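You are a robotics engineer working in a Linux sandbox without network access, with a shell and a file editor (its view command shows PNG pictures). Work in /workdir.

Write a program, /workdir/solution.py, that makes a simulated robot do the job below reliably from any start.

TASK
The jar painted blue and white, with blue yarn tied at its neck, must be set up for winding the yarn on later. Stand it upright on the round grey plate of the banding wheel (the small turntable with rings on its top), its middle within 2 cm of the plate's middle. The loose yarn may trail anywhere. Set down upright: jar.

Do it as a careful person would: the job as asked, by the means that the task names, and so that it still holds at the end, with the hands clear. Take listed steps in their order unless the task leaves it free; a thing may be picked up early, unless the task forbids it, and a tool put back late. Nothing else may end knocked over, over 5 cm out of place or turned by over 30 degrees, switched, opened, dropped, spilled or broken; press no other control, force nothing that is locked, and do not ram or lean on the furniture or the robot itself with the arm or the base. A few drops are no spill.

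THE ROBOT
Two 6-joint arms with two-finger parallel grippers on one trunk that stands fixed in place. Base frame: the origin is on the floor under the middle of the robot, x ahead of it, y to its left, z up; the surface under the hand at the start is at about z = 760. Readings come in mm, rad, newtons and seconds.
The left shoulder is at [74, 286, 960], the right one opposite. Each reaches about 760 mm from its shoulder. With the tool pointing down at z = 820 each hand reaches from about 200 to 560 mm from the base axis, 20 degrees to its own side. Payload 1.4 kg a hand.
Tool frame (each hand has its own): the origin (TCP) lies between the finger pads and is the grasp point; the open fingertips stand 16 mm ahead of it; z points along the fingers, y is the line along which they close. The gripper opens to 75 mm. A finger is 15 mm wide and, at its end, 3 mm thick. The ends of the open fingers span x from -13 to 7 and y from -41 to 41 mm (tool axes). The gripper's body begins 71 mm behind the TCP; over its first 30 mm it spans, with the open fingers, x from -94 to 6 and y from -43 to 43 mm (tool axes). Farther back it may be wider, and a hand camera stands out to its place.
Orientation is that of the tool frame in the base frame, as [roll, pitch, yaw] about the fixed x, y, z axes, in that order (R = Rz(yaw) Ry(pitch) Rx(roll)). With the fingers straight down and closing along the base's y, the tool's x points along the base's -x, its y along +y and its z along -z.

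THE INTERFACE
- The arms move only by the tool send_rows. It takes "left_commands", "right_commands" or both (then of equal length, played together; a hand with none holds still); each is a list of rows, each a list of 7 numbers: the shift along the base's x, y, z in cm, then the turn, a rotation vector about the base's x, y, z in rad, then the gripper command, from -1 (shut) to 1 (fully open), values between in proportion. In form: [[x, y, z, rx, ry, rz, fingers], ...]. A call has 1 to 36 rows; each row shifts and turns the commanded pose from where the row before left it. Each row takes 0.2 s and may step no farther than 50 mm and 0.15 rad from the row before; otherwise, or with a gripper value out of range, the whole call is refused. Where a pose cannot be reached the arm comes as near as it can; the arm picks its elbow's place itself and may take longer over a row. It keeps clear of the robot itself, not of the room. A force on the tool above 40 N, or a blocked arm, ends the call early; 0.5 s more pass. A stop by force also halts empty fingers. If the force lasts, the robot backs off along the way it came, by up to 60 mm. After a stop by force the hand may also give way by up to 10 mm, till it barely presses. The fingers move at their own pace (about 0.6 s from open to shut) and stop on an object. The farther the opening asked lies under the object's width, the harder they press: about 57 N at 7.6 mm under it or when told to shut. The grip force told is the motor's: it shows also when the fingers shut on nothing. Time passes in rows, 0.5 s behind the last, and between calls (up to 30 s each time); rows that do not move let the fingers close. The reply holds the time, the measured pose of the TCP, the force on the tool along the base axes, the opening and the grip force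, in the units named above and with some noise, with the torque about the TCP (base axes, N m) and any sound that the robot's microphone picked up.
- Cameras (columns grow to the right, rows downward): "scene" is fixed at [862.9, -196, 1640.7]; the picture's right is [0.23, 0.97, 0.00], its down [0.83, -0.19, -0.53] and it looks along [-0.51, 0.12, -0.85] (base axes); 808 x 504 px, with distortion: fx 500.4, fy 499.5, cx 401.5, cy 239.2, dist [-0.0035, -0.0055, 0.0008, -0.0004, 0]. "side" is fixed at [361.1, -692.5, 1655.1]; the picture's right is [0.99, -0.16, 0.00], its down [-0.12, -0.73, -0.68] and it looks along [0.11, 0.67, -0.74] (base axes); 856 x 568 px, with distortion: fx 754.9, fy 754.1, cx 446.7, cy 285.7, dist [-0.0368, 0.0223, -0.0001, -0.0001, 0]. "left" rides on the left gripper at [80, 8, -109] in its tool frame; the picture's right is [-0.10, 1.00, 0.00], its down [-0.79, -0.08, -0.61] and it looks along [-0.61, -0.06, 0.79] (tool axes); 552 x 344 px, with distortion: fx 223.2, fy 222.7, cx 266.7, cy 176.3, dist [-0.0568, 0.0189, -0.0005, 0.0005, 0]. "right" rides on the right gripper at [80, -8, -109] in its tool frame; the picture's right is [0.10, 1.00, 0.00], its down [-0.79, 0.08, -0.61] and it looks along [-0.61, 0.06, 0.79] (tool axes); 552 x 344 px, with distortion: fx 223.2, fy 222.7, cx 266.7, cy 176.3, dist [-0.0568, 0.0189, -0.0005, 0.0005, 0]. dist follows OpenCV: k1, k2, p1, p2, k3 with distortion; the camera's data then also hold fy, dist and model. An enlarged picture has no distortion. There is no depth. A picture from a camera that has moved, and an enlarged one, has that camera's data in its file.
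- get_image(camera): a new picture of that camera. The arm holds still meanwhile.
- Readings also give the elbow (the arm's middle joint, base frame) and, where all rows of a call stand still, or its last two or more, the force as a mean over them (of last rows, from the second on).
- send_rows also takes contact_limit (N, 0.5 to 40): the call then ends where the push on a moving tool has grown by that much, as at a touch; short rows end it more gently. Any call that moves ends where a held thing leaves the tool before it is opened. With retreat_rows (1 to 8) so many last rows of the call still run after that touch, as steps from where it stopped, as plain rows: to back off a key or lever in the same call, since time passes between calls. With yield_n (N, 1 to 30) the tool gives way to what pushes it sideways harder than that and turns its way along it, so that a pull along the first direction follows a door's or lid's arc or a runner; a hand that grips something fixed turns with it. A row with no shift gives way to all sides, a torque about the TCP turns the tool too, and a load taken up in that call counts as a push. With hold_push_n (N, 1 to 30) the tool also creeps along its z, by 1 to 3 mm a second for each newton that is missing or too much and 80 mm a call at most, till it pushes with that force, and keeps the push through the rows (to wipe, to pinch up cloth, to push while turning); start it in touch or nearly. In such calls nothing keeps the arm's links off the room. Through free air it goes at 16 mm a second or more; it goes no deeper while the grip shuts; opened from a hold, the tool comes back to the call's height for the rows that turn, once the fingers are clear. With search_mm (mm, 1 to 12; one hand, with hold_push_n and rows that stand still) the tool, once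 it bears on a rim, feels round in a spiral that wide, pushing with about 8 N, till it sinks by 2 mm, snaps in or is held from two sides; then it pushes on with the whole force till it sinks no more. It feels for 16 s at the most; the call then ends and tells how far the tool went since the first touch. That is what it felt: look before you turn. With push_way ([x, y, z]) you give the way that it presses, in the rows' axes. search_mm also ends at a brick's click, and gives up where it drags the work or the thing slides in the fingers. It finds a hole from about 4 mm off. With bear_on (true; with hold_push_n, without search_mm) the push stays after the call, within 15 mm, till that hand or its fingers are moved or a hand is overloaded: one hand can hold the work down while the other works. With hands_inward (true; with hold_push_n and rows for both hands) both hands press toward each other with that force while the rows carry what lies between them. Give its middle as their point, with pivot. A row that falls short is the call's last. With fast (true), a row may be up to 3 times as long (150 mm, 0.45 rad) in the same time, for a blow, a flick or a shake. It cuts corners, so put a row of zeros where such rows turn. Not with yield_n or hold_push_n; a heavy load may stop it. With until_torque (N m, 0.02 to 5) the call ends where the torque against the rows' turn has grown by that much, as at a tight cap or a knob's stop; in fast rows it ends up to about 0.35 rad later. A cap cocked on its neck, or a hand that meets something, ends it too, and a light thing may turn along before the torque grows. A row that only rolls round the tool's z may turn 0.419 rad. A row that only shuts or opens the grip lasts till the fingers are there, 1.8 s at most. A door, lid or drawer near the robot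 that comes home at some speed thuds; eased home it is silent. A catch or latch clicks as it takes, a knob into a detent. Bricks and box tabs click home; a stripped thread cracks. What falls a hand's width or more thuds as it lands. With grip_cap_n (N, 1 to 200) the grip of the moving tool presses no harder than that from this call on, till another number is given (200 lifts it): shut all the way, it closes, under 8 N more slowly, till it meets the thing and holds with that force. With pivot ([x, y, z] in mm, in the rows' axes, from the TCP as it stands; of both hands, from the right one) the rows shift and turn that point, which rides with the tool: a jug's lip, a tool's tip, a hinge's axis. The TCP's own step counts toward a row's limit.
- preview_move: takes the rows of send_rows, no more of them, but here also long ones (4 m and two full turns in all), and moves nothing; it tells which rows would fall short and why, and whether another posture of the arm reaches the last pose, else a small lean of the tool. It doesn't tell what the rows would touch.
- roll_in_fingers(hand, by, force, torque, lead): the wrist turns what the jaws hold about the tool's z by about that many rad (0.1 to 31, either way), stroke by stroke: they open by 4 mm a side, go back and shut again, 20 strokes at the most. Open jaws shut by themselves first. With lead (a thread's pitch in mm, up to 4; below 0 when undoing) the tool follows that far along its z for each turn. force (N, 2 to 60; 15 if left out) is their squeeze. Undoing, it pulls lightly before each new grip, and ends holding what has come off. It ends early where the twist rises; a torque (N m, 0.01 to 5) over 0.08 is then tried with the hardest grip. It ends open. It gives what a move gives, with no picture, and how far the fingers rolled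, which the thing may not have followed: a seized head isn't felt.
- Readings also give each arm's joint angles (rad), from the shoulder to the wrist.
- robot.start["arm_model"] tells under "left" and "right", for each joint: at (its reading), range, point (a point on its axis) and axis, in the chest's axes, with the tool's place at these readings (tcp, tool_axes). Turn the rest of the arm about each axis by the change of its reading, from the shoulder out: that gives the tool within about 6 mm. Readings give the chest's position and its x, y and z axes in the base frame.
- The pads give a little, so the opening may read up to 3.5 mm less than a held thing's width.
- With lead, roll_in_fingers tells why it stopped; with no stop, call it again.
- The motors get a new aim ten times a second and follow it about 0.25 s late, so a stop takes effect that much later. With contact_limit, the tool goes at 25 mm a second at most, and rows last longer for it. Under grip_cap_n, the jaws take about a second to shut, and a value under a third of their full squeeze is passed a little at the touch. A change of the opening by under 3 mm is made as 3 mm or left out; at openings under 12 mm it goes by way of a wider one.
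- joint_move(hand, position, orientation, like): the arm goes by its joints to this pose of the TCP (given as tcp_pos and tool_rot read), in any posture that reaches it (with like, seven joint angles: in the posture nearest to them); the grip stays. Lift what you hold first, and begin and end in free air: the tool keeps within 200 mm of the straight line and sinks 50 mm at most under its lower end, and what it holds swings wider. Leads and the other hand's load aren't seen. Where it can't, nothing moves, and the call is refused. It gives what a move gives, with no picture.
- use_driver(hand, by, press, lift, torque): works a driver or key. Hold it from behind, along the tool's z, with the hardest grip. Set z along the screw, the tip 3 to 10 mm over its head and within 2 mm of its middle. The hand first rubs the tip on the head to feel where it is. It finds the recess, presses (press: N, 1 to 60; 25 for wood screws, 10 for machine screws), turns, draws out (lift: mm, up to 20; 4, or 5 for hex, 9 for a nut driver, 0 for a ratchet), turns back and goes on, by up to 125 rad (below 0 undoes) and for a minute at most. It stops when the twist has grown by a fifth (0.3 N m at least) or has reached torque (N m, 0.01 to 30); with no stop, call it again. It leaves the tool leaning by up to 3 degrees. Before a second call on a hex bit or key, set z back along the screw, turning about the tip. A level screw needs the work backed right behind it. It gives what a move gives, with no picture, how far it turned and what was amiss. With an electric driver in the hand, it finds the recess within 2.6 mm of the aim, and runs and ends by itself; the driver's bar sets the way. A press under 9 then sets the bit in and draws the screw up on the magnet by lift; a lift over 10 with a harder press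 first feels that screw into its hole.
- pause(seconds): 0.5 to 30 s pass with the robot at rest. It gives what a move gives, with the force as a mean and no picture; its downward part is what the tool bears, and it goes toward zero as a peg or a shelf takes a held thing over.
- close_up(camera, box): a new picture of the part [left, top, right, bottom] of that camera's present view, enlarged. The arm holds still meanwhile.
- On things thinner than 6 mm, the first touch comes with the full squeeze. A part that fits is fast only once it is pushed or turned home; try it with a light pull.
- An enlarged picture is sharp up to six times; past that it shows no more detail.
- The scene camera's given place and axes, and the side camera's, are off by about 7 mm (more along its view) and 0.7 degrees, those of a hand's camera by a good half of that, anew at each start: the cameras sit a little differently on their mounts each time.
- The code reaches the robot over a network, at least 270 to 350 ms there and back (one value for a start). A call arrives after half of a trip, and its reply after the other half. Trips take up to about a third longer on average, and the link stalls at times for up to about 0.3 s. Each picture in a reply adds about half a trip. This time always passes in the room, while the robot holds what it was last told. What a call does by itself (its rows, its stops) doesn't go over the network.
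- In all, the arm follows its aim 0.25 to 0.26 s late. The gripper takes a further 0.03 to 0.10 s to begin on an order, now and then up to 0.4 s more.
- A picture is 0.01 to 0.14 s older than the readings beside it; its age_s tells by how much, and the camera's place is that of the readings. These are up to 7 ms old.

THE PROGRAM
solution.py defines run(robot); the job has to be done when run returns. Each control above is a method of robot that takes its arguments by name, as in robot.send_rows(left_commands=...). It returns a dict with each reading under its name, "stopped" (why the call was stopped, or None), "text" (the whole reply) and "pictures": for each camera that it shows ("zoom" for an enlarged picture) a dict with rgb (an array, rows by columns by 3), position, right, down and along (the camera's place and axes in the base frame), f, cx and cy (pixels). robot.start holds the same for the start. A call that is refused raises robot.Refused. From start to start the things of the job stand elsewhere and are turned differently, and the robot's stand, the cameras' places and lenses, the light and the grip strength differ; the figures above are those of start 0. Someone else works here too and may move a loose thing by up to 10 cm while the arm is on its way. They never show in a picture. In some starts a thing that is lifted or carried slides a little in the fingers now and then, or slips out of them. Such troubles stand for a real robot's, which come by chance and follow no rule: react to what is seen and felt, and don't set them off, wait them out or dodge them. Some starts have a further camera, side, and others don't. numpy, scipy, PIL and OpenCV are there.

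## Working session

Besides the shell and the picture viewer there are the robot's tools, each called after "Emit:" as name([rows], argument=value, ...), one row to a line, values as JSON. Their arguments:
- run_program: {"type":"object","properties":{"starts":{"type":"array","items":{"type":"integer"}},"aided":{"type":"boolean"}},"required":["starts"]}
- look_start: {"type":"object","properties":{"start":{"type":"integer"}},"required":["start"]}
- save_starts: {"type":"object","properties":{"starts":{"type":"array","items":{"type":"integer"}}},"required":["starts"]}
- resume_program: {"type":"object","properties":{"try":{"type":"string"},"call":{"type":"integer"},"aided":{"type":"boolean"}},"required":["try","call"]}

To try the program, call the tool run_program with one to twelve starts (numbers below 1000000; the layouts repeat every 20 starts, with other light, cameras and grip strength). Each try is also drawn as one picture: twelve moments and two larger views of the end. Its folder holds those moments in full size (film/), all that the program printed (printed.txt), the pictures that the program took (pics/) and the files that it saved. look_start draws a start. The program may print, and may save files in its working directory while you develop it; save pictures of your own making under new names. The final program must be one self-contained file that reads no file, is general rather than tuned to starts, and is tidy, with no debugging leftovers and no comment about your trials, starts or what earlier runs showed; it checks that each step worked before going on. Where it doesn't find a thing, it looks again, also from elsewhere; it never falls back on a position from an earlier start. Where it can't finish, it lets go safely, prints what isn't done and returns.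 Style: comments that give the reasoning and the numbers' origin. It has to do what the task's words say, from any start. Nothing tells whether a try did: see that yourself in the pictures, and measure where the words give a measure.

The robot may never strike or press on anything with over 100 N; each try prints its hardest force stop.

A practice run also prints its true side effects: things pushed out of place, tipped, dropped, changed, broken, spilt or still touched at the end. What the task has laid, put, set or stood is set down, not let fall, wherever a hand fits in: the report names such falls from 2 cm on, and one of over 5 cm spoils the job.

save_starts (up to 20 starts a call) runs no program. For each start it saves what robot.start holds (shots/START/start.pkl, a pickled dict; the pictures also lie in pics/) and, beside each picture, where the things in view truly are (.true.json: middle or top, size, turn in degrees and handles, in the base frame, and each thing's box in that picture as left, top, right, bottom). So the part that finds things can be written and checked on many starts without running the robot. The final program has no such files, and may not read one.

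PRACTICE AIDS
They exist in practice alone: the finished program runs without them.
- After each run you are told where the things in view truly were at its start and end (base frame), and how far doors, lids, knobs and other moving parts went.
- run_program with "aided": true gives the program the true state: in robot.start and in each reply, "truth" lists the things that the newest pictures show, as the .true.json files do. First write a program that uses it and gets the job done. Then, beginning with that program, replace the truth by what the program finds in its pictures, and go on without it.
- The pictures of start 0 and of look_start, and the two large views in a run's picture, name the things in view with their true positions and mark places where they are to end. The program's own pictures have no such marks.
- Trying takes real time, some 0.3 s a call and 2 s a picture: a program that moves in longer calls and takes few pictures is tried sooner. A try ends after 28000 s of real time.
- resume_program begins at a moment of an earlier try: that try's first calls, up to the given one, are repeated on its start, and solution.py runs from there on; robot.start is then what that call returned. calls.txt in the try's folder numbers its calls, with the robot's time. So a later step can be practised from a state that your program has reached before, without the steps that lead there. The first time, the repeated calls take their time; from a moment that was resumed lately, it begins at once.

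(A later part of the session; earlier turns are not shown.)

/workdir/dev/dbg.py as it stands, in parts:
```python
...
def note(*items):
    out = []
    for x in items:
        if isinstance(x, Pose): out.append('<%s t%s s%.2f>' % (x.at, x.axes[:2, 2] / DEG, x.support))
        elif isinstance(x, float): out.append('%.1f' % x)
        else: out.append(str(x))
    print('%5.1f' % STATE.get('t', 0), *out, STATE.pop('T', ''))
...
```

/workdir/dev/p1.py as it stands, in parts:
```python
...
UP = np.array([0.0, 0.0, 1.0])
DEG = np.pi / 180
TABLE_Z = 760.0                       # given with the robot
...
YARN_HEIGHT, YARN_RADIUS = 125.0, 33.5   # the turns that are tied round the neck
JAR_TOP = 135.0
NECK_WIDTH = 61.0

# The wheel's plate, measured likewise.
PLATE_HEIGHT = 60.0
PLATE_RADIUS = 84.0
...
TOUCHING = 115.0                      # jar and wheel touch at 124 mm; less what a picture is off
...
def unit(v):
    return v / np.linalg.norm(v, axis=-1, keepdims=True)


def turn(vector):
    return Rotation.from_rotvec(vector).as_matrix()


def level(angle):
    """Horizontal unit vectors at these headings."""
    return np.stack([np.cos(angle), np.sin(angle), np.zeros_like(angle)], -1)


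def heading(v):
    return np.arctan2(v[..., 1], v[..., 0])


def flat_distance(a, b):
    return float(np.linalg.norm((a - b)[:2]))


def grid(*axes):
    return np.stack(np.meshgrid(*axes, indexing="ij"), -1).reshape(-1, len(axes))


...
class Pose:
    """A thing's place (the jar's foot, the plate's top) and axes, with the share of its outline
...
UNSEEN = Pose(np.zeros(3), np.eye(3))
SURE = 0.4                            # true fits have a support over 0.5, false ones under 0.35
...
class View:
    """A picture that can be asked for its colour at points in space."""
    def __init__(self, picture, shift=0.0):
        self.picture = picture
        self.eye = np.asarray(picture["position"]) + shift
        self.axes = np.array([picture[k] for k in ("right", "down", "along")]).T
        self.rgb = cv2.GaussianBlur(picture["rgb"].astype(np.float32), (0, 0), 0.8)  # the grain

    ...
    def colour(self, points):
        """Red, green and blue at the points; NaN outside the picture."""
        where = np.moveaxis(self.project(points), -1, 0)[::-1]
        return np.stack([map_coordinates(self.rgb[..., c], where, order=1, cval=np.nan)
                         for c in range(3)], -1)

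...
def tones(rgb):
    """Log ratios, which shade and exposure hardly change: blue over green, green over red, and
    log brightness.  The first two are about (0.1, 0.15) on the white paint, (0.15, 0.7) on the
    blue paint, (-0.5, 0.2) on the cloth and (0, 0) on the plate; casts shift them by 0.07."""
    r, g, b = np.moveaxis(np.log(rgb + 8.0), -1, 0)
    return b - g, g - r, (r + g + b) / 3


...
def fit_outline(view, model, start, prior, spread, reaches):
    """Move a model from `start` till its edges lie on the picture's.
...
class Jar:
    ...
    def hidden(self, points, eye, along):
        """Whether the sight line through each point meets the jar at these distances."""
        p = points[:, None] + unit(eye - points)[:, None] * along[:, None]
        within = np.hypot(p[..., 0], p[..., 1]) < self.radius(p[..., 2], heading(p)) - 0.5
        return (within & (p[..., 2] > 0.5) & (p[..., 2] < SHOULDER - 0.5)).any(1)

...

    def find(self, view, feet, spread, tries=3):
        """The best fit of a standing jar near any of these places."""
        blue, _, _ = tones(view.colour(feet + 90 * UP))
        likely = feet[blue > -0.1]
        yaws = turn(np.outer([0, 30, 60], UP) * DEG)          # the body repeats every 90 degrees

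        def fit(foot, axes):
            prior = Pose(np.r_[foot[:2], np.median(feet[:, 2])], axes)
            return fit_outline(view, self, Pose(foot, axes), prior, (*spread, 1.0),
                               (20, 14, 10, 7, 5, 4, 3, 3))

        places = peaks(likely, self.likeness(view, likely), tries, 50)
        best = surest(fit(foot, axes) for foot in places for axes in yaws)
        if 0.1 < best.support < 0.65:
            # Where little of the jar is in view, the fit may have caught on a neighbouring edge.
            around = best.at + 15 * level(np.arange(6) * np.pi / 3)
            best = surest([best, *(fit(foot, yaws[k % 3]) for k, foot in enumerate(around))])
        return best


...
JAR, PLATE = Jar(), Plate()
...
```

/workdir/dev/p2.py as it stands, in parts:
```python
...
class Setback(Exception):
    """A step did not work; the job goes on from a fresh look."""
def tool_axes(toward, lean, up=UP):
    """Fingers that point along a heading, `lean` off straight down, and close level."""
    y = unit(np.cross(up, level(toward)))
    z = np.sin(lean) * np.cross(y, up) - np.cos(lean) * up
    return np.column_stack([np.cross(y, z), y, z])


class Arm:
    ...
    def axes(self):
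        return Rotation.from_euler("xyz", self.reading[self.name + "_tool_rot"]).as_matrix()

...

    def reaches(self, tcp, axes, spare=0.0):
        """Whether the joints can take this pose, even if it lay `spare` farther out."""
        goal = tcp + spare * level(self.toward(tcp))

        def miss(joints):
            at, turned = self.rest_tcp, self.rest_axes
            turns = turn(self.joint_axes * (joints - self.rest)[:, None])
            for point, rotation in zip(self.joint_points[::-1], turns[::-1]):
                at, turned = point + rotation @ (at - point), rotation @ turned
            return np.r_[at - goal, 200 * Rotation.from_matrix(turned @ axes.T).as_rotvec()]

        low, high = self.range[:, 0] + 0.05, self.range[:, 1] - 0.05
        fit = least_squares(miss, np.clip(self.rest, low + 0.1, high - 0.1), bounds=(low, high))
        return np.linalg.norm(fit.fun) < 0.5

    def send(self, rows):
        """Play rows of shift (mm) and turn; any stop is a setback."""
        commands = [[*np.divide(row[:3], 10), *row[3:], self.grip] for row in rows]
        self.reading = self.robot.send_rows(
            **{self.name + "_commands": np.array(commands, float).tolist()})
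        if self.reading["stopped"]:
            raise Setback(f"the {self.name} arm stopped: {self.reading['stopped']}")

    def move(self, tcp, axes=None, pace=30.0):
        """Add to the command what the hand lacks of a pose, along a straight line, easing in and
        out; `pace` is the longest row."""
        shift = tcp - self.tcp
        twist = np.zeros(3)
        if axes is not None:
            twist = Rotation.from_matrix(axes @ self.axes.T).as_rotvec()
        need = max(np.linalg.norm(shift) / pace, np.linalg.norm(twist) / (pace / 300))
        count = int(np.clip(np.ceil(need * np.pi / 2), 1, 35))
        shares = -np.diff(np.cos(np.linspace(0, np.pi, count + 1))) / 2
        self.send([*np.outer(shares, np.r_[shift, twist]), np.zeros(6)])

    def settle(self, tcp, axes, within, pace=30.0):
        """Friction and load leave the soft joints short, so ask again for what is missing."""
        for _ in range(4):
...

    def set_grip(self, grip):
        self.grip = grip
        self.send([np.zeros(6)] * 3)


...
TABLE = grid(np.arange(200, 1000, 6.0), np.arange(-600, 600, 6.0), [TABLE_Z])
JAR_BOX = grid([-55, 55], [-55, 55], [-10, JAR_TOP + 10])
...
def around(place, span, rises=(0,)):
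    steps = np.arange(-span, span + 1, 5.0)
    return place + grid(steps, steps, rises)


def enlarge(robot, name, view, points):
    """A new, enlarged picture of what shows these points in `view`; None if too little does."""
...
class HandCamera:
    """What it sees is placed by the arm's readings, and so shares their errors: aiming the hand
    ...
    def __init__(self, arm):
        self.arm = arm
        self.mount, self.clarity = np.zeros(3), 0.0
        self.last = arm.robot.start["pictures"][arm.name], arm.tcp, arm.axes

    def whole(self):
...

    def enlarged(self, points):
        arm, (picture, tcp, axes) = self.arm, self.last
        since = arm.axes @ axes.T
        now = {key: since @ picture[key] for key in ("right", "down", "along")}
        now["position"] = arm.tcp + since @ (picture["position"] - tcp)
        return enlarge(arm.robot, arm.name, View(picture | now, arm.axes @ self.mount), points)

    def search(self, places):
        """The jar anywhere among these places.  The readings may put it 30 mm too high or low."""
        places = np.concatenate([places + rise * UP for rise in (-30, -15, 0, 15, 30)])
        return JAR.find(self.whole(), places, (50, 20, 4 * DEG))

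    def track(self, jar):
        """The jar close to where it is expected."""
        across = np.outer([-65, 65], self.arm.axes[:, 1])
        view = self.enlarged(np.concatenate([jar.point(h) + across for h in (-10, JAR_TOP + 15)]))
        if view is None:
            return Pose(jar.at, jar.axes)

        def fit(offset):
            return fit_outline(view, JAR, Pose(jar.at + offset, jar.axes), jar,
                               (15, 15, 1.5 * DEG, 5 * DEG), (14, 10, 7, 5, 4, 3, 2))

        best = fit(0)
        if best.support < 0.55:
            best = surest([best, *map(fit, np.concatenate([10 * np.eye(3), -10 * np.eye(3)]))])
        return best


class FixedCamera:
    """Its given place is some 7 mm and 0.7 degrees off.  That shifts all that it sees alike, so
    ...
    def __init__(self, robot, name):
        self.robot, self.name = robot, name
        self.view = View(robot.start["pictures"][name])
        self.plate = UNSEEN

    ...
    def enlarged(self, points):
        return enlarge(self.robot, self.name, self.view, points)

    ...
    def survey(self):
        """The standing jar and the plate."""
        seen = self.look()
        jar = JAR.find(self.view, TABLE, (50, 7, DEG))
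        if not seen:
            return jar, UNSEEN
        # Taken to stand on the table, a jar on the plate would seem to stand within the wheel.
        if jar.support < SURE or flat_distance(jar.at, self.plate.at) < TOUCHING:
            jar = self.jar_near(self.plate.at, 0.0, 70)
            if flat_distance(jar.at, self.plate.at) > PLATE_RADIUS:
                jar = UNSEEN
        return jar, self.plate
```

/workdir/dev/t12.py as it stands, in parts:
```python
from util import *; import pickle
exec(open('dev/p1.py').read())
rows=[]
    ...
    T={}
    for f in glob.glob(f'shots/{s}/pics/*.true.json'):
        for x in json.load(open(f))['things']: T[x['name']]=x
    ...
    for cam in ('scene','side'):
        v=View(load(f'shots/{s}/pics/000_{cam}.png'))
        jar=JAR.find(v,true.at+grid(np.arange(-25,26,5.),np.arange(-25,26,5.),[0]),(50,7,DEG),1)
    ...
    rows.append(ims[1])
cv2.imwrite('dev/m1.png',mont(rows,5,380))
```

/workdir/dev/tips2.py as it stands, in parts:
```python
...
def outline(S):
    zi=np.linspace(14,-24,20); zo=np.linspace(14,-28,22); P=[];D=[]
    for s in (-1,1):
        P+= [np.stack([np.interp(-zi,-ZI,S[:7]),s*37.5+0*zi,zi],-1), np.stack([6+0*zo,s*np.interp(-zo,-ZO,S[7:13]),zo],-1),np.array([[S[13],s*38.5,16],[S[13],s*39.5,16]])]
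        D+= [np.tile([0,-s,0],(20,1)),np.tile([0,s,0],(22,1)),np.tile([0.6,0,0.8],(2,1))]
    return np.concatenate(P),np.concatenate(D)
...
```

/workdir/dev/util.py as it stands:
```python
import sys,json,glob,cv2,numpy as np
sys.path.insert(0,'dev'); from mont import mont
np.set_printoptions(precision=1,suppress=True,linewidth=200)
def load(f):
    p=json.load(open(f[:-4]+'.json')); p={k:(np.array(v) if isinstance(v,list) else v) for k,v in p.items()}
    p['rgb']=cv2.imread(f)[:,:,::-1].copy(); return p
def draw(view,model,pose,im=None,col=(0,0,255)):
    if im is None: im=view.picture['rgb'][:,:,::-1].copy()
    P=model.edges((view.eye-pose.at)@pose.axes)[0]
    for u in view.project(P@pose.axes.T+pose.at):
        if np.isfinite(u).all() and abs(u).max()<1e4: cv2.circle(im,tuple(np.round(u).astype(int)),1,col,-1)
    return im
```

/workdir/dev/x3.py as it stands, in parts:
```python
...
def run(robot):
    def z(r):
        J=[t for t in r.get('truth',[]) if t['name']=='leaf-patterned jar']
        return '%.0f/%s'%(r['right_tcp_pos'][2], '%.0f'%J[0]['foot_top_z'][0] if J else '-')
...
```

```bash
cd /workdir; python - <<'E'
s=open('dev/p1.py').read()
s=s.replace('''    def find(self, view, feet, spread, tries=3):
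        """The best fit of a standing jar''','''    def leaves(self, view, jar):
        """A level vector toward the side that bears the dark leaves, the longer the surer.
        They cover a third of that side; plain white speaks for the opposite one."""
        rows = (self.mesh[:, 0, 2] > 66) & (self.mesh[:, 0, 2] < 106)
        points, eye = self.mesh[rows], (view.eye - jar.at) @ jar.axes
        shown = np.sum(unit(eye - points) * self.normals[rows], -1) > 0.2
        shown &= ~self.hidden(points.reshape(-1, 3), eye, np.arange(6, 60, 6)).reshape(shown.shape)
        light = tones(view.colour(jar.at + points @ jar.axes.T))[2]
        shown &= np.isfinite(light)
        white = np.where(shown, light, 0).max(0)
        dark = expit((white - light - 0.6) / 0.1)[shown]
        return (dark - 0.12) @ level(heading(points[shown] @ jar.axes.T))

    def find(self, view, feet, spread, tries=3):
        """The best fit of a standing jar''')
open('dev/p1.py','w').write(s)
E
cat > dev/t13.py <<'E'
from util import *; import pickle,os
exec(open('dev/p1.py').read())
def wrap(a): return (a+180)%360-180
yaw={}
for s in range(20):
    T={}
    for f in glob.glob(f'shots/{s}/pics/*.true.json'):
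        for x in json.load(open(f))['things']: T[x['name']]=x
    J=T['leaf-patterned jar']; yaw[s]=J['yaw']; out=[]
    for cam in ('scene','side'):
        v=View(load(f'shots/{s}/pics/000_{cam}.png'))
        jar=JAR.find(v,np.r_[J['centre'][:2],760.]+grid(np.arange(-25,26,5.),np.arange(-25,26,5.),[0]),(50,7,DEG),1)
        L=JAR.leaves(v,jar); out.append('%s %4.0f (%3.0f) yawerr %3.0f'%(cam,wrap(heading(L)/DEG-J['yaw']+90),np.linalg.norm(L),(heading(jar.axes[:,0])/DEG-J['yaw']+45)%90-45))
    print(s,*out)
for r in sorted(glob.glob('runs/01[4-7]*/log.pkl')):
    s=int(r.split('start')[1].split('/')[0]); L=pickle.load(open(r,'rb'))
    out=[]
    for pic,eye,a0,A0,a,A,sup,tcp,TA in L[:2]:
        V=JAR.leaves(View(pic,eye-pic['position']),Pose(a,A)); out.append('%4.0f (%3.0f)'%(wrap(heading(V)/DEG-yaw[s]+90),np.linalg.norm(V)))
    print(r,out)
E
python dev/t13.py; cat > dev/t14.py <<'E'
from util import *; import pickle
exec(open('dev/p1.py').read()+open('dev/p2.py').read())
class R: pass
r=R(); r.start=pickle.load(open('shots/0/start.pkl','rb')); a=Arm(r,'right'); print(a.range, a.joint_points)
def ik(goal,axes):
    def miss(joints):
        at, turned = a.rest_tcp, a.rest_axes
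        turns = turn(a.joint_axes * (joints - a.rest)[:, None])
        for point, rotation in zip(a.joint_points[::-1], turns[::-1]):
            at, turned = point + rotation @ (at - point), rotation @ turned
        return np.r_[at - goal, 200 * Rotation.from_matrix(turned @ axes.T).as_rotvec()]
    low, high = a.range[:, 0] + 0.05, a.range[:, 1] - 0.05
    f=least_squares(miss, np.clip(a.rest, low + 0.1, high - 0.1), bounds=(low, high)); return f.x,np.linalg.norm(f.fun)
np.set_printoptions(precision=2)
for lean in (55,65,75):
  for z in (870,960):
    print(lean,z,[(rr,round(ik(np.r_[(a.base+rr*level(0.3))[:2],z],tool_axes(0.3,lean*DEG))[0][2],2)) for rr in range(600,780,20)])
E
python dev/t14.py | sed 's/np.float64//g'
```

```text
0 scene  -13 ( 37) yawerr  -4 side   -8 ( 71) yawerr  -0
1 scene    3 ( 60) yawerr   1 side  -26 ( 53) yawerr   0
2 scene  -39 ( 45) yawerr  -2 side    6 ( 68) yawerr   0
3 scene  -22 ( 41) yawerr  -0 side   52 ( 49) yawerr   0
4 scene  -17 ( 49) yawerr  -1 side   47 ( 55) yawerr  -2
5 scene   17 ( 50) yawerr  -1 side  -20 ( 50) yawerr  -1
6 scene  -31 ( 50) yawerr   1 side   -2 ( 40) yawerr   3
7 scene  -22 ( 32) yawerr   2 side   41 ( 44) yawerr   0
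8 scene   21 ( 78) yawerr  -1 side   46 ( 49) yawerr  -0
9 scene   25 ( 72) yawerr  -1 side   50 ( 50) yawerr   1
10 scene  -26 ( 48) yawerr  -5 side  -13 ( 55) yawerr  -3
11 scene   15 ( 40) yawerr   1 side  -47 ( 42) yawerr  -1
12 scene   34 ( 49) yawerr  -1 side   -0 ( 46) yawerr   2
13 scene    1 ( 38) yawerr  -5 side  -31 ( 50) yawerr   1
14 scene   41 ( 38) yawerr   1 side   95 ( 32) yawerr   1
15 scene   52 ( 53) yawerr  -0 side   -1 ( 81) yawerr   3
16 scene  -26 ( 46) yawerr  -1 side   67 ( 39) yawerr  -1
17 scene   23 ( 74) yawerr  -2 side   25 ( 52) yawerr  -1
18 scene   49 ( 43) yawerr   1 side   97 ( 46) yawerr   0
19 scene   52 ( 43) yawerr   1 side  120 ( 41) yawerr   2
runs/014_start1/log.pkl ['  46 ( 55)', '  47 ( 53)']
runs/014_start5/log.pkl ['  40 ( 50)', '  44 ( 51)']
runs/014_start9/log.pkl ['  13 ( 54)', '  12 ( 40)']
runs/015_start11/log.pkl ['  55 ( 48)', '  73 ( 45)']
runs/015_start18/log.pkl ['  -6 ( 50)', ' -12 ( 47)']
runs/015_start6/log.pkl ['  43 ( 55)', '  42 ( 58)']
runs/015_start9/log.pkl ['  13 ( 54)', '  13 ( 41)']
runs/016_start18/log.pkl ['  -6 ( 51)', '  -2 ( 36)']
runs/016_start6/log.pkl ['  46 ( 42)', '  74 ( 37)']
runs/016_start9/log.pkl ['  12 ( 54)', '  12 ( 39)']
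runs/017_start1/log.pkl ['  46 ( 55)', '  46 ( 50)']
runs/017_start17/log.pkl [' -17 ( 52)', '   7 ( 47)']
runs/017_start2/log.pkl ['  46 ( 47)', '  57 ( 39)']
runs/017_start5/log.pkl [' -20 ( 46)']
runs/017_start6/log.pkl ['  43 ( 43)', '  73 ( 37)']
runs/017_start9/log.pkl ['  14 ( 55)', '  10 ( 39)']
[[-2.6  3. ]
 [-1.5  2.1]
 [ 0.   3.1]
 [-1.5  1.5]
 [ 0.   3.1]
 [-2.1  2.1]] [[  60.1 -300.   919.1]
 [  74.9 -313.4  960. ]
 [  89.3 -326.5 1223.3]
 [ 274.1 -494.2 1259.5]
 [ 303.8 -521.2 1185.8]
 [ 274.5 -495.  1150.2]]
55 870 [(600, (1.5)), (620, (1.37)), (640, (1.21)), (660, (1.04)), (680, (0.81)), (700, (0.36)), (720, (0.24)), (740, (0.24)), (760, (0.24))]
55 960 [(600, (1.31)), (620, (1.16)), (640, (0.98)), (660, (0.75)), (680, (0.24)), (700, (0.24)), (720, (0.24)), (740, (0.24)), (760, (0.24))]
65 870 [(600, (1.7)), (620, (1.58)), (640, (1.46)), (660, (1.31)), (680, (1.15)), (700, (0.96)), (720, (0.69)), (740, (0.24)), (760, (0.24))]
65 960 [(600, (1.57)), (620, (1.45)), (640, (1.31)), (660, (1.16)), (680, (0.97)), (700, (0.72)), (720, (0.24)), (740, (0.24)), (760, (0.24))]
75 870 [(600, (1.84)), (620, (1.73)), (640, (1.61)), (660, (1.48)), (680, (1.34)), (700, (1.19)), (720, (1.0)), (740, (0.75)), (760, (0.24))]
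75 960 [(600, (1.76)), (620, (1.65)), (640, (1.53)), (660, (1.4)), (680, (1.25)), (700, (1.08)), (720, (0.87)), (740, (0.55)), (760, (0.24))]
```

```bash
cd /workdir; cat > dev/t15.py <<'E'
from util import *; import pickle,os
exec(open('dev/p1.py').read())
def wrap(a): return (a+180)%360-180
D=[]
def samp(view,jar,yaw,tag):
    self=JAR
    rows = (self.mesh[:, 0, 2] > 64) & (self.mesh[:, 0, 2] < 112)
    points, eye = self.mesh[rows], (view.eye - jar.at) @ jar.axes
    shown = np.sum(unit(eye - points) * self.normals[rows], -1) > 0.2
    shown &= ~self.hidden(points.reshape(-1, 3), eye, np.arange(6, 60, 6)).reshape(shown.shape)
    light = tones(view.colour(jar.at + points @ jar.axes.T))[2]
    shown &= np.isfinite(light)
    white = np.where(shown, light, 0).max(0)
    D.append((tag,wrap(heading(points[shown]@jar.axes.T)/DEG-yaw),(white-light)[shown],points[shown][:,2],(heading(jar.axes[:,0])/DEG-yaw+45)%90-45))
yaw={}
for s in range(20):
    T={}
    for f in glob.glob(f'shots/{s}/pics/*.true.json'):
        for x in json.load(open(f))['things']: T[x['name']]=x
    J=T['leaf-patterned jar']; yaw[s]=J['yaw']
    for cam in ('scene','side'):
        v=View(load(f'shots/{s}/pics/000_{cam}.png'))
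        jar=JAR.find(v,np.r_[J['centre'][:2],760.]+grid(np.arange(-25,26,5.),np.arange(-25,26,5.),[0]),(50,7,DEG),1)
        samp(v,jar,J['yaw'],f'{s}{cam}')
for r in sorted(glob.glob('runs/01[2-7]*/log.pkl')):
    s=int(r.split('start')[1].split('/')[0]); L=pickle.load(open(r,'rb'))
    for pic,eye,a0,A0,a,A,sup,tcp,TA in L[:1]: samp(View(pic,eye-pic['position']),Pose(a,A),yaw[s],f'{s}hand')
pickle.dump(D,open('dev/leaf.pkl','wb'))
im=np.zeros((len(D)*20,720+90,3),np.uint8); im[...,2]=60
for k,(tag,az,d,h,_) in enumerate(D):
    for a,v,hh in zip(az,d,h):
        x=int((a+180)*2)+90; y=k*20+19-int((hh-64)/2.5)
        im[y,x-4:x+4]=np.clip(255*(1-v/1.2),0,255)
    cv2.putText(im,tag,(2,k*20+15),0,0.5,(0,255,255),1)
h=len(im)//40*20; cv2.imwrite('dev/m1.png',np.hstack([im[:h],im[h:2*h]]))
E
python dev/t15.py
```

```text
(no output)
```

View /workdir/dev/m1.png

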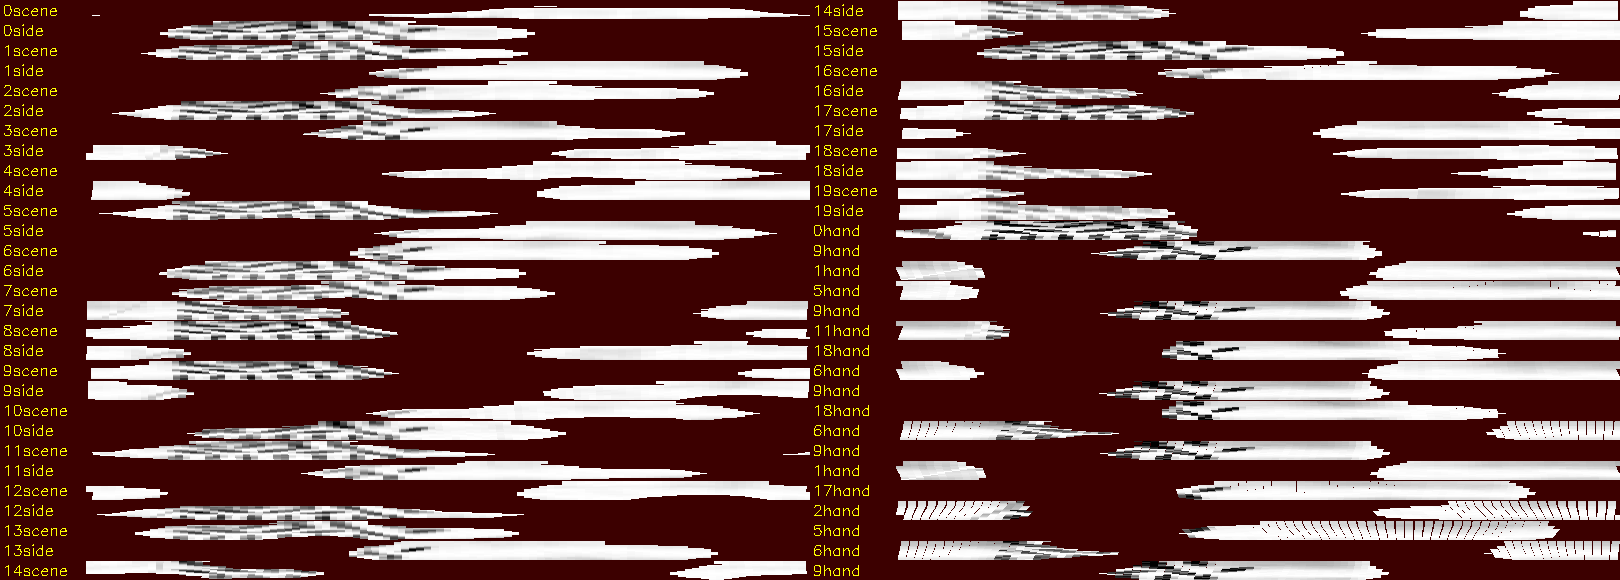

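```bash
cd /workdir; python - <<'E'
s=open('dev/p1.py').read()
a=s.index("    def leaves(self, view, jar):"); b=s.index("    def find(self, view, feet, spread, tries=3):\n        \"\"\"The best fit of a standing")
s=s[:a]+'''    def leaves(self, view, jar):
        """How much better the painted leaves fit this pose, or its half turn, than the two
        quarter turns that have the same outline."""
        rows = (self.mesh[:, 0, 2] > 66) & (self.mesh[:, 0, 2] < 102)
        points, eye = self.mesh[rows], (view.eye - jar.at) @ jar.axes
        light = tones(view.colour(jar.at + points @ jar.axes.T))[2]
        shown = np.isfinite(light) & (np.sum(unit(eye - points) * self.normals[rows], -1) > 0.2)
        shown[shown] = ~self.hidden(points[shown], eye, np.arange(6, 60, 6))
        white = np.where(shown, light, 0).max(0)
        # Leaves cover about a third of their zone; shade darkens the white by up to 0.35.
        dark = expit((white - light - 0.45) / 0.07)[shown] - 0.12
        angle = heading(points[shown]) - LEAVES_HEADING
        fits = [dark @ (np.cos(angle - k * np.pi / 2) > np.cos(LEAVES_SPAN / 2)) for k in range(4)]
        return max(fits[::2]) - max(fits[1::2])

'''+s[b:]
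s=s.replace('''JAR_TOP = 135.0
''','''JAR_TOP = 135.0
# The jar's x axis runs through the flat that the yarn hangs down.  The yarn is too thin to be
# found reliably, but the leaves on the white paint tell the sides apart.
LEAVES_HEADING, LEAVES_SPAN = -80 * DEG, 116 * DEG
''')
open('dev/p1.py','w').write(s)
E
cat > dev/t13.py <<'E'
from util import *; import pickle,os
exec(open('dev/p1.py').read())
yaw={}
def ev(v,jar,y):
    return JAR.leaves(v,jar)*np.sign(np.cos(2*(heading(jar.axes[:,0])-y*DEG)))
for s in range(20):
    T={}
    for f in glob.glob(f'shots/{s}/pics/*.true.json'):
        for x in json.load(open(f))['things']: T[x['name']]=x
    J=T['leaf-patterned jar']; yaw[s]=J['yaw']; out=[]
    for cam in ('scene','side'):
        v=View(load(f'shots/{s}/pics/000_{cam}.png'))
        jar=JAR.find(v,np.r_[J['centre'][:2],760.]+grid(np.arange(-25,26,5.),np.arange(-25,26,5.),[0]),(50,7,DEG),1)
        out.append('%s %4.0f'%(cam,ev(v,jar,J['yaw'])))
    print(s,*out,end=' | ')
print()
for r in sorted(glob.glob('runs/01[2-7]*/log.pkl')):
    s=int(r.split('start')[1].split('/')[0]); L=pickle.load(open(r,'rb'))
    print(r[5:-8],['%.0f'%ev(View(pic,eye-pic['position']),Pose(a,A),yaw[s]) for pic,eye,a0,A0,a,A,sup,tcp,TA in L[:2]],end=' ')
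E
python dev/t13.py
```

```text
0 scene    9 side   71 | 1 scene   84 side    6 | 2 scene    6 side   80 | 3 scene   23 side   14 | 4 scene    8 side    6 | 5 scene   73 side    7 | 6 scene   10 side   58 | 7 scene   51 side   68 | 8 scene   90 side   10 | 9 scene   86 side    9 | 10 scene    6 side   71 | 11 scene   74 side    7 | 12 scene   13 side   72 | 13 scene   69 side   10 | 14 scene   41 side   25 | 15 scene   14 side   75 | 16 scene    7 side   38 | 17 scene   97 side   15 | 18 scene    7 side   -0 | 19 scene    9 side   -3 | 
012_start0 ['86', '79'] 012_start9 ['52', '37'] 014_start1 ['6', '5'] 014_start5 ['8', '6'] 014_start9 ['48', '37'] 015_start11 ['9', '4'] 015_start18 ['25', '24'] 015_start6 ['8', '6'] 015_start9 ['48', '38'] 016_start18 ['26', '31'] 016_start6 ['37', '12'] 016_start9 ['49', '32'] 017_start1 ['6', '5'] 017_start17 ['11', '9'] 017_start2 ['11', '17'] 017_start5 ['9'] 017_start6 ['40', '12'] 017_start9 ['49', '32'] 
```

```bash
cd /workdir; python - <<'E'
s=open('dev/p2.py').read()
a=s.index("    def reaches(self"); b=s.index("    def send(self")
s=s[:a]+'''    def posture(self, tcp, axes):
        """The joint angles that come nearest to a pose, and by how much they miss it."""
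        def miss(joints):
            at, turned = self.rest_tcp, self.rest_axes
            turns = turn(self.joint_axes * (joints - self.rest)[:, None])
            for point, rotation in zip(self.joint_points[::-1], turns[::-1]):
                at, turned = point + rotation @ (at - point), rotation @ turned
            return np.r_[at - tcp, 200 * Rotation.from_matrix(turned @ axes.T).as_rotvec()]

        low, high = self.range[:, 0] + 0.05, self.range[:, 1] - 0.05
        fit = least_squares(miss, np.clip(self.rest, low + 0.1, high - 0.1), bounds=(low, high),
                            ftol=1e-3, max_nfev=30)
        return fit.x, np.linalg.norm(fit.fun)

    def reaches(self, tcp, axes, spare):
        """Whether the joints can take this pose, even if it lay `spare` farther out."""
        return self.posture(tcp + spare * level(self.toward(tcp)), axes)[1] < 0.5

'''+s[b:]
a=s.index("    def move(self, tcp"); b=s.index("    def set_grip(self")
s=s[:a]+'''    def move(self, tcp, axes=None, pace=30.0):
        """Add to the command what the hand lacks of a pose, along a straight line, easing in and
        out; `pace` is the longest row.  Near full stretch a short way takes a long turn of the
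        elbow, and the arm swings on unless that stays under 0.05 rad a row."""
        axes = self.axes if axes is None else axes
        step = np.r_[tcp - self.tcp, Rotation.from_matrix(axes @ self.axes.T).as_rotvec()]
        bending = abs(self.posture(tcp, axes)[0] - self.posture(self.tcp, self.axes)[0]).max()
        need = max(np.linalg.norm(step[:3]) / pace, 300 * np.linalg.norm(step[3:]) / pace,
                   bending / 0.05)
        count = int(np.clip(np.ceil(need * np.pi / 2), 1, 35))
        shares = -np.diff(np.cos(np.linspace(0, np.pi, count + 1))) / 2
        self.send([*np.outer(shares, step), np.zeros(6)])

'''+s[b:]
# hand camera keeps its last enlarged view
s=s.replace('''        self.mount, self.clarity = np.zeros(3), 0.0
        self.last =''','''        self.mount, self.clarity = np.zeros(3), 0.0
        self.close = None
        self.last =''')
s=s.replace('''        view = self.enlarged(np.concatenate([jar.point(h) + across for h in (-10, JAR_TOP + 15)]))
        if view is None:
            return Pose(jar.at, jar.axes)

        def fit(offset):
            return fit_outline(view, JAR, Pose(jar.at + offset, jar.axes), jar,''','''        box = np.concatenate([jar.point(height) + across for height in (-10, JAR_TOP + 15)])
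        self.close = self.enlarged(box)
        if self.close is None:
            return Pose(jar.at, jar.axes)

        def fit(offset):
            return fit_outline(self.close, JAR, Pose(jar.at + offset, jar.axes), jar,''')
a=s.index("    def enlarged(self, points):\n        return enlarge(self.robot, self.name, self.view")
s=s[:a]+'''    def enlarged(self, points):
        self.close = enlarge(self.robot, self.name, self.view, points)
        return self.close

    def jar_near(self, foot, span):
        """The jar within `span` of a place, from an enlarged picture."""
        close = self.enlarged(foot + JAR_BOX * [1 + span / 80, 1 + span / 80, 1])
        return JAR.find(close, around(foot, span), (30, 4, 4 * DEG), 2) if close else UNSEEN

    def survey(self):
        """The standing jar and the plate."""
        plate = self.plate if self.look() else UNSEEN
        jar = JAR.find(self.view, TABLE, (50, 7, DEG))
        # Taken to stand on the table, a jar on the plate would seem to stand within the wheel.
        if jar.support > SURE / 2 and flat_distance(jar.at, plate.at) > TOUCHING:
            jar = self.jar_near(jar.at, 15)
            if jar.support > SURE:
                return jar, plate
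        jar = self.jar_near(plate.at, 70) if plate.support else UNSEEN
        return jar if flat_distance(jar.at, plate.at) < PLATE_RADIUS else UNSEEN, plate
'''
s=s.replace('''        self.view = View(robot.start["pictures"][name])
        self.plate = UNSEEN''','''        self.view = self.close = None
        self.plate = UNSEEN''')
s=s.replace("plate = self.plate if self.look() else UNSEEN","seen = self.look()\n        plate = self.plate if seen else UNSEEN")
open('dev/p2.py','w').write(s)
E
cat > dev/p3.py <<'E'


# ---------------------------------------------------------------- where to take the jar

@dataclass
class Grip:
    pad: tuple                        # the point between the pads (tool axes) that goes ...
    height: float                     # ... on the jar's axis at this height
    sink: float                       # the last part of the way, which is straight down
    widths: tuple                     # what the shut fingers should read


# The shoulder's upright sides are the only sure hold: the pads reach 15 mm down past its corner.
# It is 73 mm wide across the flats and too wide across the corners.  Across the flat that the yarn
# hangs down, yarn and shoulder jam even in the open fingers.  So the fingers point along its x.
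SHOULDER_GRIP = Grip((-5, 0, -5), 116.0, 28.0, (70.0, 74.7))
# The neck can be taken from any side, but is short and tapers, so any slide ends in a fall.  It
# serves to turn or shift the jar just clear of what it stands on.
NECK_GRIP = Grip((6, 0, 7), 130.0, 0.0, (59.0, 70.0))

# A flatter hand reaches farther, but brings its camera, which hangs under it, nearer the wheel.
LEANS = np.arange(55, 86, 5) * DEG
CAMERA = np.array([80.0, 0.0, -109.0])   # in tool axes, given with the robot
# Reach to spare, and what it costs to do with so little: near full stretch the arm sways.
SPARES = ((50.0, 0.0), (35.0, 8 * DEG), (20.0, 40 * DEG))

CLEARANCE = 28.0                      # under the carried jar: the readings' heights err by 15 mm
BESIDE = 165.0                        # from the plate's middle, 30 mm clear of the jar's corners
CENTRED = 13.0                        # the task's 20 mm, less what a picture may be off


@dataclass
class Plan:
    arm: Arm
    grip: Grip
    toward: float
    lean: float
    turn_to: tuple = None             # place and heading to put the jar down in, if not the plate

    def pose(self, jar, short=0.0, above=0.0):
        up = jar.axes[:, 2]
        axes = tool_axes(self.toward, self.lean, up)
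        aim = jar.point(self.grip.height + above) - short * np.cross(axes[:, 1], up)
        return aim - axes @ self.grip.pad, axes

    def works(self, jar, plate, spare, foot, swing=0.0):
        """Whether the hand can hold the jar with its foot there, and keep its camera off the
        wheel; `swing` is its heading against the line from its shoulder."""
        there = replace(self, toward=self.arm.toward(foot) + swing)
        tcp, axes = there.pose(Pose(foot, jar.axes))
        camera = tcp + axes @ CAMERA
        over_plate = (camera - foot) @ jar.axes[:, 2] + foot[2] - plate.at[2]
        return ((over_plate > 35 or flat_distance(camera, plate.at) > PLATE_RADIUS + 45)
                and self.arm.reaches(tcp, axes, spare))

    def error(self, jar):
        """How far the fingers are beyond, beside and above their place on the jar."""
        arm, up = self.arm, jar.axes[:, 2]
        ahead = unit(np.cross(arm.axes[:, 1], up))
        off = arm.tcp + arm.axes @ self.grip.pad - jar.point(self.grip.height)
        return off @ np.column_stack([ahead, np.cross(up, ahead), up])


def askew(jar, toward):
    """The turn from a heading to the jar's x axis, either way along it."""
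    return (heading(jar.axes[:, 0]) - toward + np.pi / 2) % np.pi - np.pi / 2


def on_plate(jar):
    return jar.at[2] > TABLE_Z + PLATE_HEIGHT / 2


def beside(middle, place, distance=BESIDE):
    """The spot beside the wheel on the side of a place."""
    return np.r_[middle[:2], place[2]] + distance * level(heading(place - middle))


def plan_lift(arms, jar, plate, grip):
    """The easiest way to take the jar to the plate with this grip, if there is any."""
    options = []
    for arm, slant, lean, (spare, cost) in product(arms, (0, 6 * DEG, 12 * DEG), LEANS, SPARES):
        off = askew(jar, arm.toward(jar.at)) * (grip is SHOULDER_GRIP)
        swing = off - np.clip(off, -slant, slant)
        if abs(swing) < 45 * DEG:
            options.append((cost + slant + lean / 2 + abs(swing) / 4, arm, lean, swing, spare))
    way = [plate.at + CLEARANCE * UP]
    if not on_plate(jar):
        way += [beside(plate.at, jar.at) + (CLEARANCE + rise) * UP for rise in (0, PLATE_HEIGHT)]
    for _, arm, lean, swing, spare in sorted(options, key=lambda option: option[0]):
        plan = Plan(arm, grip, arm.toward(jar.at) + swing, lean)
        if (plan.works(jar, plate, spare, jar.at, swing)
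                and all(plan.works(jar, plate, spare, foot) for foot in way)):
            return plan
    return None


def plan_turn(arms, jar, plate):
    """The easiest way to turn the jar by its neck, so that the shoulder can be taken next.  The
    hand takes it swung to one side and puts it down swung to the other, nearer by if need be."""
    options = []
    for arm, pull, most, lean, (spare, cost) in product(
            arms, (0, 50, 100), np.array([[30, 40], [15, 40], [0, 40]]) * DEG, LEANS, SPARES):
        place = jar.at - pull * level(arm.toward(jar.at))
        place = beside(plate.at, place, max(BESIDE, flat_distance(place, plate.at)))
        off = askew(jar, arm.toward(jar.at))
        first = np.clip(off / 2, -most[0], most[0])
        last = np.clip(first - off, -most[1], most[1])
        # A far jar is best brought nearer in any case.
        far = max(flat_distance(place, arm.base) - 600, 0) / 300
        cost += abs(off - first + last) / 2 + lean / 2 + pull / 1000 + far
        options.append((cost, arm, lean, spare, first, place, last))
    for _, arm, lean, spare, first, place, last in sorted(options, key=lambda option: option[0]):
        plan = Plan(arm, NECK_GRIP, arm.toward(jar.at) + first, lean,
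                    (place, arm.toward(place) + last))
        if (plan.works(jar, plate, spare, jar.at, first)
                and plan.works(jar, plate, spare, place, last)):
            return plan
    return None


def choose_plan(arms, jar, plate):
    plan = plan_lift(arms, jar, plate, SHOULDER_GRIP)
    if plan is None and not on_plate(jar):
        plan = plan_turn(arms, jar, plate)
    plan = plan or plan_lift(arms, jar, plate, NECK_GRIP)
    if plan is None:
        raise Setback("the jar or the plate is out of reach")
    return plan


# ---------------------------------------------------------------- taking and carrying

# Stations of the approach, as (short of the jar, above its neck).  Each joint trails its command
# by up to 10 mm's worth in the way it last went, so every step advances: no joint turns back,
# and small corrections are then followed exactly.
APPROACH = ((90, 25), (45, 16), (18, 7), (3, 2))
SLID = 9.0                            # after a longer slide the pads hold only the corner


class Hand(Arm):
    def __init__(self, robot, name):
        super().__init__(robot, name)
        self.camera = HandCamera(self)

    def park(self):
        """Out of the other arm's way and of the cameras' sight, as high as at the start.  The way
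        there begins upward: drawn straight back, the hand would first dip onto the jar."""
        side = np.sign(self.base[1])
        if side * self.tcp[1] > 400 and self.tcp[0] < 320:
            return
        if self.tcp[2] < 1020:
            self.move(self.tcp + 30 * UP, pace=15)
            self.move(self.tcp + 30 * UP - 90 * level(self.toward(self.tcp)))
        self.move(np.array([250.0, side * 470, 1020]), tool_axes(side * 0.3, 0.0))

    def look_at(self, place):
        """Go above and before a place, from where the hand's camera sees a whole jar there."""
        toward = self.toward(place)
        axes = tool_axes(toward, 35 * DEG)
        for back in range(150, 500, 20):
            tcp = place + 240 * UP - back * level(toward)
            if self.reaches(tcp, axes, 35):
                break
        self.move(tcp, axes)

    def sight(self, expected):
        """Go and see the jar with the hand's own camera."""
        self.look_at(expected.at)
        jar = self.camera.search(around(expected.at, 50))
        jar = self.camera.track(jar) if jar.support > SURE / 2 else jar
        note('far', jar, self.camera.mount, self.camera.clarity)
        # Cameras and readings disagree by up to 25 mm.
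        if jar.support < SURE or flat_distance(jar.at, expected.at) > 40:
            raise Setback("the jar is no longer where it was seen")
        return jar

    def approach(self, plan, jar):
        """Bring the open fingers round the neck, looking again at each station."""
        for short, above in APPROACH:
            self.move(*plan.pose(jar, short, plan.grip.sink + above), pace=30 if short > 50 else 8)
            jar = self.camera.track(jar)
            note('approach', short, jar, plan.error(jar), 'yaw %.0f' % (askew(jar, plan.toward) / DEG))
            if jar.support < SURE:
                raise Setback("the jar is no longer where it was seen")
        return jar


class Load:
    """The jar between the fingers of a hand, placed by the arm's readings."""

    def __init__(self, plan, jar):
        self.plan, self.hand = plan, plan.arm
        self.table = jar.at[2] - on_plate(jar) * PLATE_HEIGHT
        self.upright = self.hand.axes
        self.in_hand = self.from_hand(jar)

    def from_hand(self, jar):
        hand = self.hand
        return Pose((jar.at - hand.tcp) @ hand.axes, hand.axes.T @ jar.axes)

    @property
    def jar(self):
        hand = self.hand
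        return Pose(hand.tcp + hand.axes @ self.in_hand.at, hand.axes @ self.in_hand.axes)

    @property
    def height(self):
        return self.jar.at[2] - self.table

    @property
    def held(self):
        return self.hand.grip < 0 and self.hand.width > NECK_GRIP.widths[0] - 4

    def look(self):
        """See where the jar now sits in the fingers, and tell whether it is there at all."""
        jar = self.hand.camera.track(self.jar)
        note('look', jar, self.plan.error(jar), self.hand.width)
        if jar.support > SURE:
            self.in_hand = self.from_hand(jar)
        return jar.support > SURE

    def check(self):
        self.look()
        if self.plan.error(self.jar)[2] > SLID or self.hand.width < self.plan.grip.widths[0]:
            raise Setback("the jar has slid in the fingers")

    def take(self):
        hand, plan, jar = self.hand, self.plan, self.jar
        for _ in range(8):
            above = plan.error(jar)[2]
            if above < 2.5:
                break
            hand.move(*plan.pose(jar, above=max(above - 8, 0)), pace=5)
            note('sink', plan.error(jar), hand.width)
        self.in_hand = self.from_hand(jar)
        beyond, aside, above = plan.error(jar)
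        if abs(beyond) > 8 or abs(aside) > 4 or above > 4:
            raise Setback("the fingers did not get to their place on the jar")
        hand.set_grip(-1.0)
        self.upright = hand.axes
        self.look()
        if not plan.grip.widths[0] < hand.width < plan.grip.widths[1]:
            raise Setback("the fingers did not get a good grip on the jar")

    def move(self, place, height, toward=None, pace=20.0):
        """Take the upright jar's foot to a place and a height above the table."""
        if toward is not None:
            self.upright = turn((toward - heading(self.upright[:, 2])) * UP) @ self.upright
        foot = np.r_[place[:2], self.table + height]
        self.hand.move(foot - self.upright @ self.in_hand.at, self.upright, pace)
        note('carry', self.jar.at - foot, self.height, self.hand.width)
        if self.hand.grip < 0 and not self.held:
            raise Setback("the jar slipped out of the fingers")

    def rise(self, place, by):
        """The jar's weight bends the arm by some 25 mm and the wrist by 5 degrees.  In small
        steps that is made good before it drags the jar about."""
        goal = self.height + by
        for _ in range(12):
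            self.move(place, self.height + 12, pace=8)
            if self.height > goal:
                return
        raise Setback("the hand did not come up")

    def set_down(self, place, floor):
        """Lower the jar till the hand stops following: the force reading, with its friction, is
        too rough to feel a jar of 3 N land."""
        if self.height > floor + CLEARANCE + 10:
            self.move(place, floor + CLEARANCE)
        heights = [self.height]
        for _ in range(24):
            self.move(place, self.height - 6, pace=4)
            heights.append(self.height)
            # The first 20 mm of command only take up the joints' friction.
            if len(heights) > 6 and heights[-4] - heights[-1] < 2.5:
                break
        # Take the last push back, or the opened hand would drop onto the shoulder.
        self.hand.send([[0, 0, 5, 0, 0, 0]] * 2)

    def release(self):
        """Open and rise.  The fingers have only 1 mm to spare on each side, so look whether the
        jar has stayed behind."""
        self.hand.set_grip(1.0)
        place, floor = self.jar.at, self.height
        for _ in range(3):
            self.rise(place, 40)
            if not self.look() or self.plan.error(self.jar)[2] > 25:
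                return
            self.set_down(place, floor)
        raise Stuck("the jar is jammed in the open fingers")


# ---------------------------------------------------------------- the job

class Stuck(Exception):
    """The job can't go on."""


def sided(jar, sights):
    """The jar with its x axis through the yarn's flat, by all that these pictures show."""
    vote = sum(JAR.leaves(view, seen) * np.cos(2 * askew(seen, heading(jar.axes[:, 0])))
               for view, seen in sights)
    note('sided', [round(JAR.leaves(view, seen) * np.cos(2 * askew(seen, heading(jar.axes[:, 0])))) for view, seen in sights])
    return jar if vote > 0 else replace(jar, axes=jar.axes @ turn(np.pi / 2 * UP))


class Job:
    def __init__(self, robot):
        self.hands = [Hand(robot, name) for name in ("left", "right")]
        self.cameras = [FixedCamera(robot, name) for name in ("scene", "side")
                        if name in robot.start["pictures"]]
        self.sights = []              # enlarged pictures of the standing jar, with its pose in each
        self.middle = None            # of the plate, in the working arm's readings
        self.set_down = False

    def survey(self):
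        """The jar and the plate, if possible as one and the same camera sees them."""
        seen = [camera.survey() for camera in self.cameras]
        for sight in seen: note('survey', *sight)
        self.sights = [(camera.close, jar) for camera, (jar, _) in zip(self.cameras, seen)
                       if jar.support > SURE]
        jar, plate = max(seen, key=lambda both: min(pose.support for pose in both))
        if min(jar.support, plate.support) < SURE:
            jar, plate = map(surest, zip(*seen))
        return sided(jar, self.sights), plate

    def aim(self, load):
        """Place the plate anew, by the way to it from the held jar that the cameras see."""
        foot, ways, places = load.jar.at, [], []
        for camera in self.cameras:
            if camera.look():
                plate = camera.plate.at
                jar = camera.jar_near(np.r_[foot[:2], plate[2] - PLATE_HEIGHT + load.height], 40)
                note('way', camera.name, jar, plate - jar.at)
                places.append(plate)
                if jar.support > SURE:
                    ways.append(plate - jar.at)
        if places:
            self.middle = foot + np.mean(ways, 0) if ways else np.mean(places, 0)
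        return flat_distance(foot, self.middle)

    def lift(self, load):
        """Take the jar just off the table, and a little away from the wheel."""
        away = level(heading(load.jar.at - self.middle))
        load.rise(load.jar.at + 6 * away * (load.height < PLATE_HEIGHT / 2), 10)
        load.check()

    def bring_beside(self, load):
        """Stay low, where a slip does no harm, and rise only beside the wheel."""
        load.move(load.jar.at, CLEARANCE)
        for _ in range(3):
            spot = beside(self.middle, load.jar.at)
            load.move(spot, CLEARANCE, load.hand.toward(spot))
            if abs(self.aim(load) - BESIDE) < 25:
                break
        load.check()
        spot = load.jar.at
        for _ in range(3):
            load.move(spot, PLATE_HEIGHT + CLEARANCE + 5)
            load.check()
            if load.height > PLATE_HEIGHT + CLEARANCE - 5:
                return
        raise Setback("the jar could not be lifted above the plate")

    def stand_on_plate(self, load):
        for _ in range(4):
            load.move(self.middle, PLATE_HEIGHT + CLEARANCE, load.hand.toward(self.middle), pace=25)
            load.look()
            if self.aim(load) < 15:
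                load.set_down(self.middle, PLATE_HEIGHT)
                self.set_down = True
                return
        raise Setback("the jar could not be brought over the plate's middle")

    def put_down(self, load):
        """After a setback, stand the jar on what is under it, but not on the plate's rim."""
        place, floor = load.jar.at, 0.0
        distance = flat_distance(place, self.middle)
        if distance < PLATE_RADIUS / 2:
            floor = PLATE_HEIGHT
        elif distance < BESIDE - 25 and load.height > PLATE_HEIGHT / 2:
            place = beside(self.middle, place)
            load.move(place, load.height)
        load.set_down(place, floor)

    def carry(self, load):
        """Take the jar to where its plan says."""
        load.take()
        self.set_down = False
        from_table = load.height < PLATE_HEIGHT / 2
        self.aim(load)
        self.lift(load)
        if load.plan.turn_to:
            place, toward = load.plan.turn_to
            load.move(place, CLEARANCE * 0.7, toward, pace=15)
            load.set_down(place, 0.0)
            return
        if from_table:
            self.bring_beside(load)
        self.stand_on_plate(load)

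    def move_jar(self, jar, plate):
        hand, load = choose_plan(self.hands, jar, plate).arm, None
        self.hands[hand is self.hands[0]].park()
        try:
            seen = hand.sight(jar)
            seen = sided(seen, [*self.sights, (hand.camera.close, seen)])
            self.middle = plate.at + seen.at - jar.at
            plan = choose_plan([hand], seen, replace(plate, at=self.middle))
            note('plan', hand.name, plan.grip.height, plan.lean / DEG, (plan.toward - hand.toward(seen.at)) / DEG, plan.turn_to and (plan.turn_to[0] - seen.at, (plan.turn_to[1] - plan.toward) / DEG))
            load = Load(plan, hand.approach(plan, seen))
            self.carry(load)
        except Setback as setback:
            print("SETBACK", str(setback)[-95:], hand.reading['time'], load and round(load.height))
            hand.send([np.zeros(6)] * 2)
            if load and load.held:
                try:
                    self.put_down(load)
                except Setback as setback:
                    print("SETBACK2", str(setback)[-95:])
        if load:
            load.release()
        hand.park()

    def run(self):
        for _ in range(10):
            jar, plate = self.survey()
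            if min(jar.support, plate.support) < SURE:
                print("not found")
                return
            if self.set_down and on_plate(jar) and flat_distance(jar.at, plate.at) < CENTRED:
                print("done", round(flat_distance(jar.at, plate.at), 1))
                return
            self.move_jar(jar, plate)
        print("not done")


def run(robot):
    Job(robot).run()
E
cat > dev/t10.py <<'E'
from util import *; import pickle,time
exec(open('dev/p1.py').read()+open('dev/p2.py').read()+open('dev/p3.py').read())
class R: pass
def show(p,jar): return '%s %s swing %.0f slant %.0f lean %.0f'%(p.arm.name,'S' if p.grip is SHOULDER_GRIP else 'N',(p.toward-p.arm.toward(jar.at))/DEG,askew(jar,p.toward)/DEG,p.lean/DEG)
for s in range(20):
    r=R(); r.start=pickle.load(open(f'shots/{s}/start.pkl','rb'))
    T={}
    for f in glob.glob(f'shots/{s}/pics/*.true.json'):
        for x in json.load(open(f))['things']: T[x['name']+('T' if 'top' in x else '')]=x
    J=T['leaf-patterned jar']; jar=Pose(np.r_[J['centre'][:2],760.],turn(J['yaw']*DEG*UP)); pl=Pose(np.array(T['banding wheelT']['top']),np.eye(3))
    t=time.time(); arms=[Arm(r,n) for n in ('left','right')]; out=[]
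    for k in range(3):
        p=choose_plan(arms,jar,pl); out.append(show(p,jar))
        if not p.turn_to: break
        out.append('-> %s turn %.0f |'%((p.turn_to[0]-jar.at)[:2],(p.turn_to[1]-p.toward)/DEG)); jar=Pose(p.turn_to[0],turn((p.turn_to[1]-p.toward)*UP)@jar.axes)
    print(s,*out,'%.1fs'%(time.time()-t))
E
python dev/t10.py
```

```text
0 right N swing -30 slant -46 lean 70 -> [-49.6  -6.1] turn 70 | right S swing -6 slant 0 lean 55 0.7s
1 right N swing 0 slant 38 lean 80 -> [-95.8 -28.8] turn -38 | right S swing 0 slant 0 lean 70 1.5s
2 left S swing 10 slant 6 lean 85 0.6s
3 left N swing -30 slant -36 lean 65 -> [-48.8  10.7] turn 66 | left S swing 0 slant 0 lean 55 0.1s
4 right N swing 30 slant 40 lean 85 -> [-46.8 -17.7] turn -70 | right S swing 0 slant 0 lean 55 0.8s
5 right S swing 44 slant 6 lean 55 0.0s
6 right S swing -5 slant -6 lean 70 0.1s
7 right N swing 15 slant 32 lean 85 -> [-96.7 -25.4] turn -47 | right S swing -0 slant 0 lean 55 0.9s
8 right S swing -5 slant 0 lean 55 0.0s
9 right S swing 8 slant 0 lean 55 0.0s
10 right N swing 30 slant 45 lean 75 -> [-95.9 -28.4] turn -70 | right S swing 5 slant 0 lean 55 0.4s
11 right S swing 20 slant 0 lean 60 0.1s
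12 right S swing 6 slant 0 lean 55 0.0s
13 right S swing 31 slant 0 lean 55 0.0s
14 left S swing 18 slant 0 lean 55 0.0s
15 left S swing 7 slant 0 lean 55 0.0s
16 left S swing -39 slant -12 lean 55 0.1s
17 right S swing -43 slant -6 lean 55 0.1s
18 right S swing -21 slant 0 lean 60 0.1s
19 right S swing -26 slant 0 lean 55 0.1s
```

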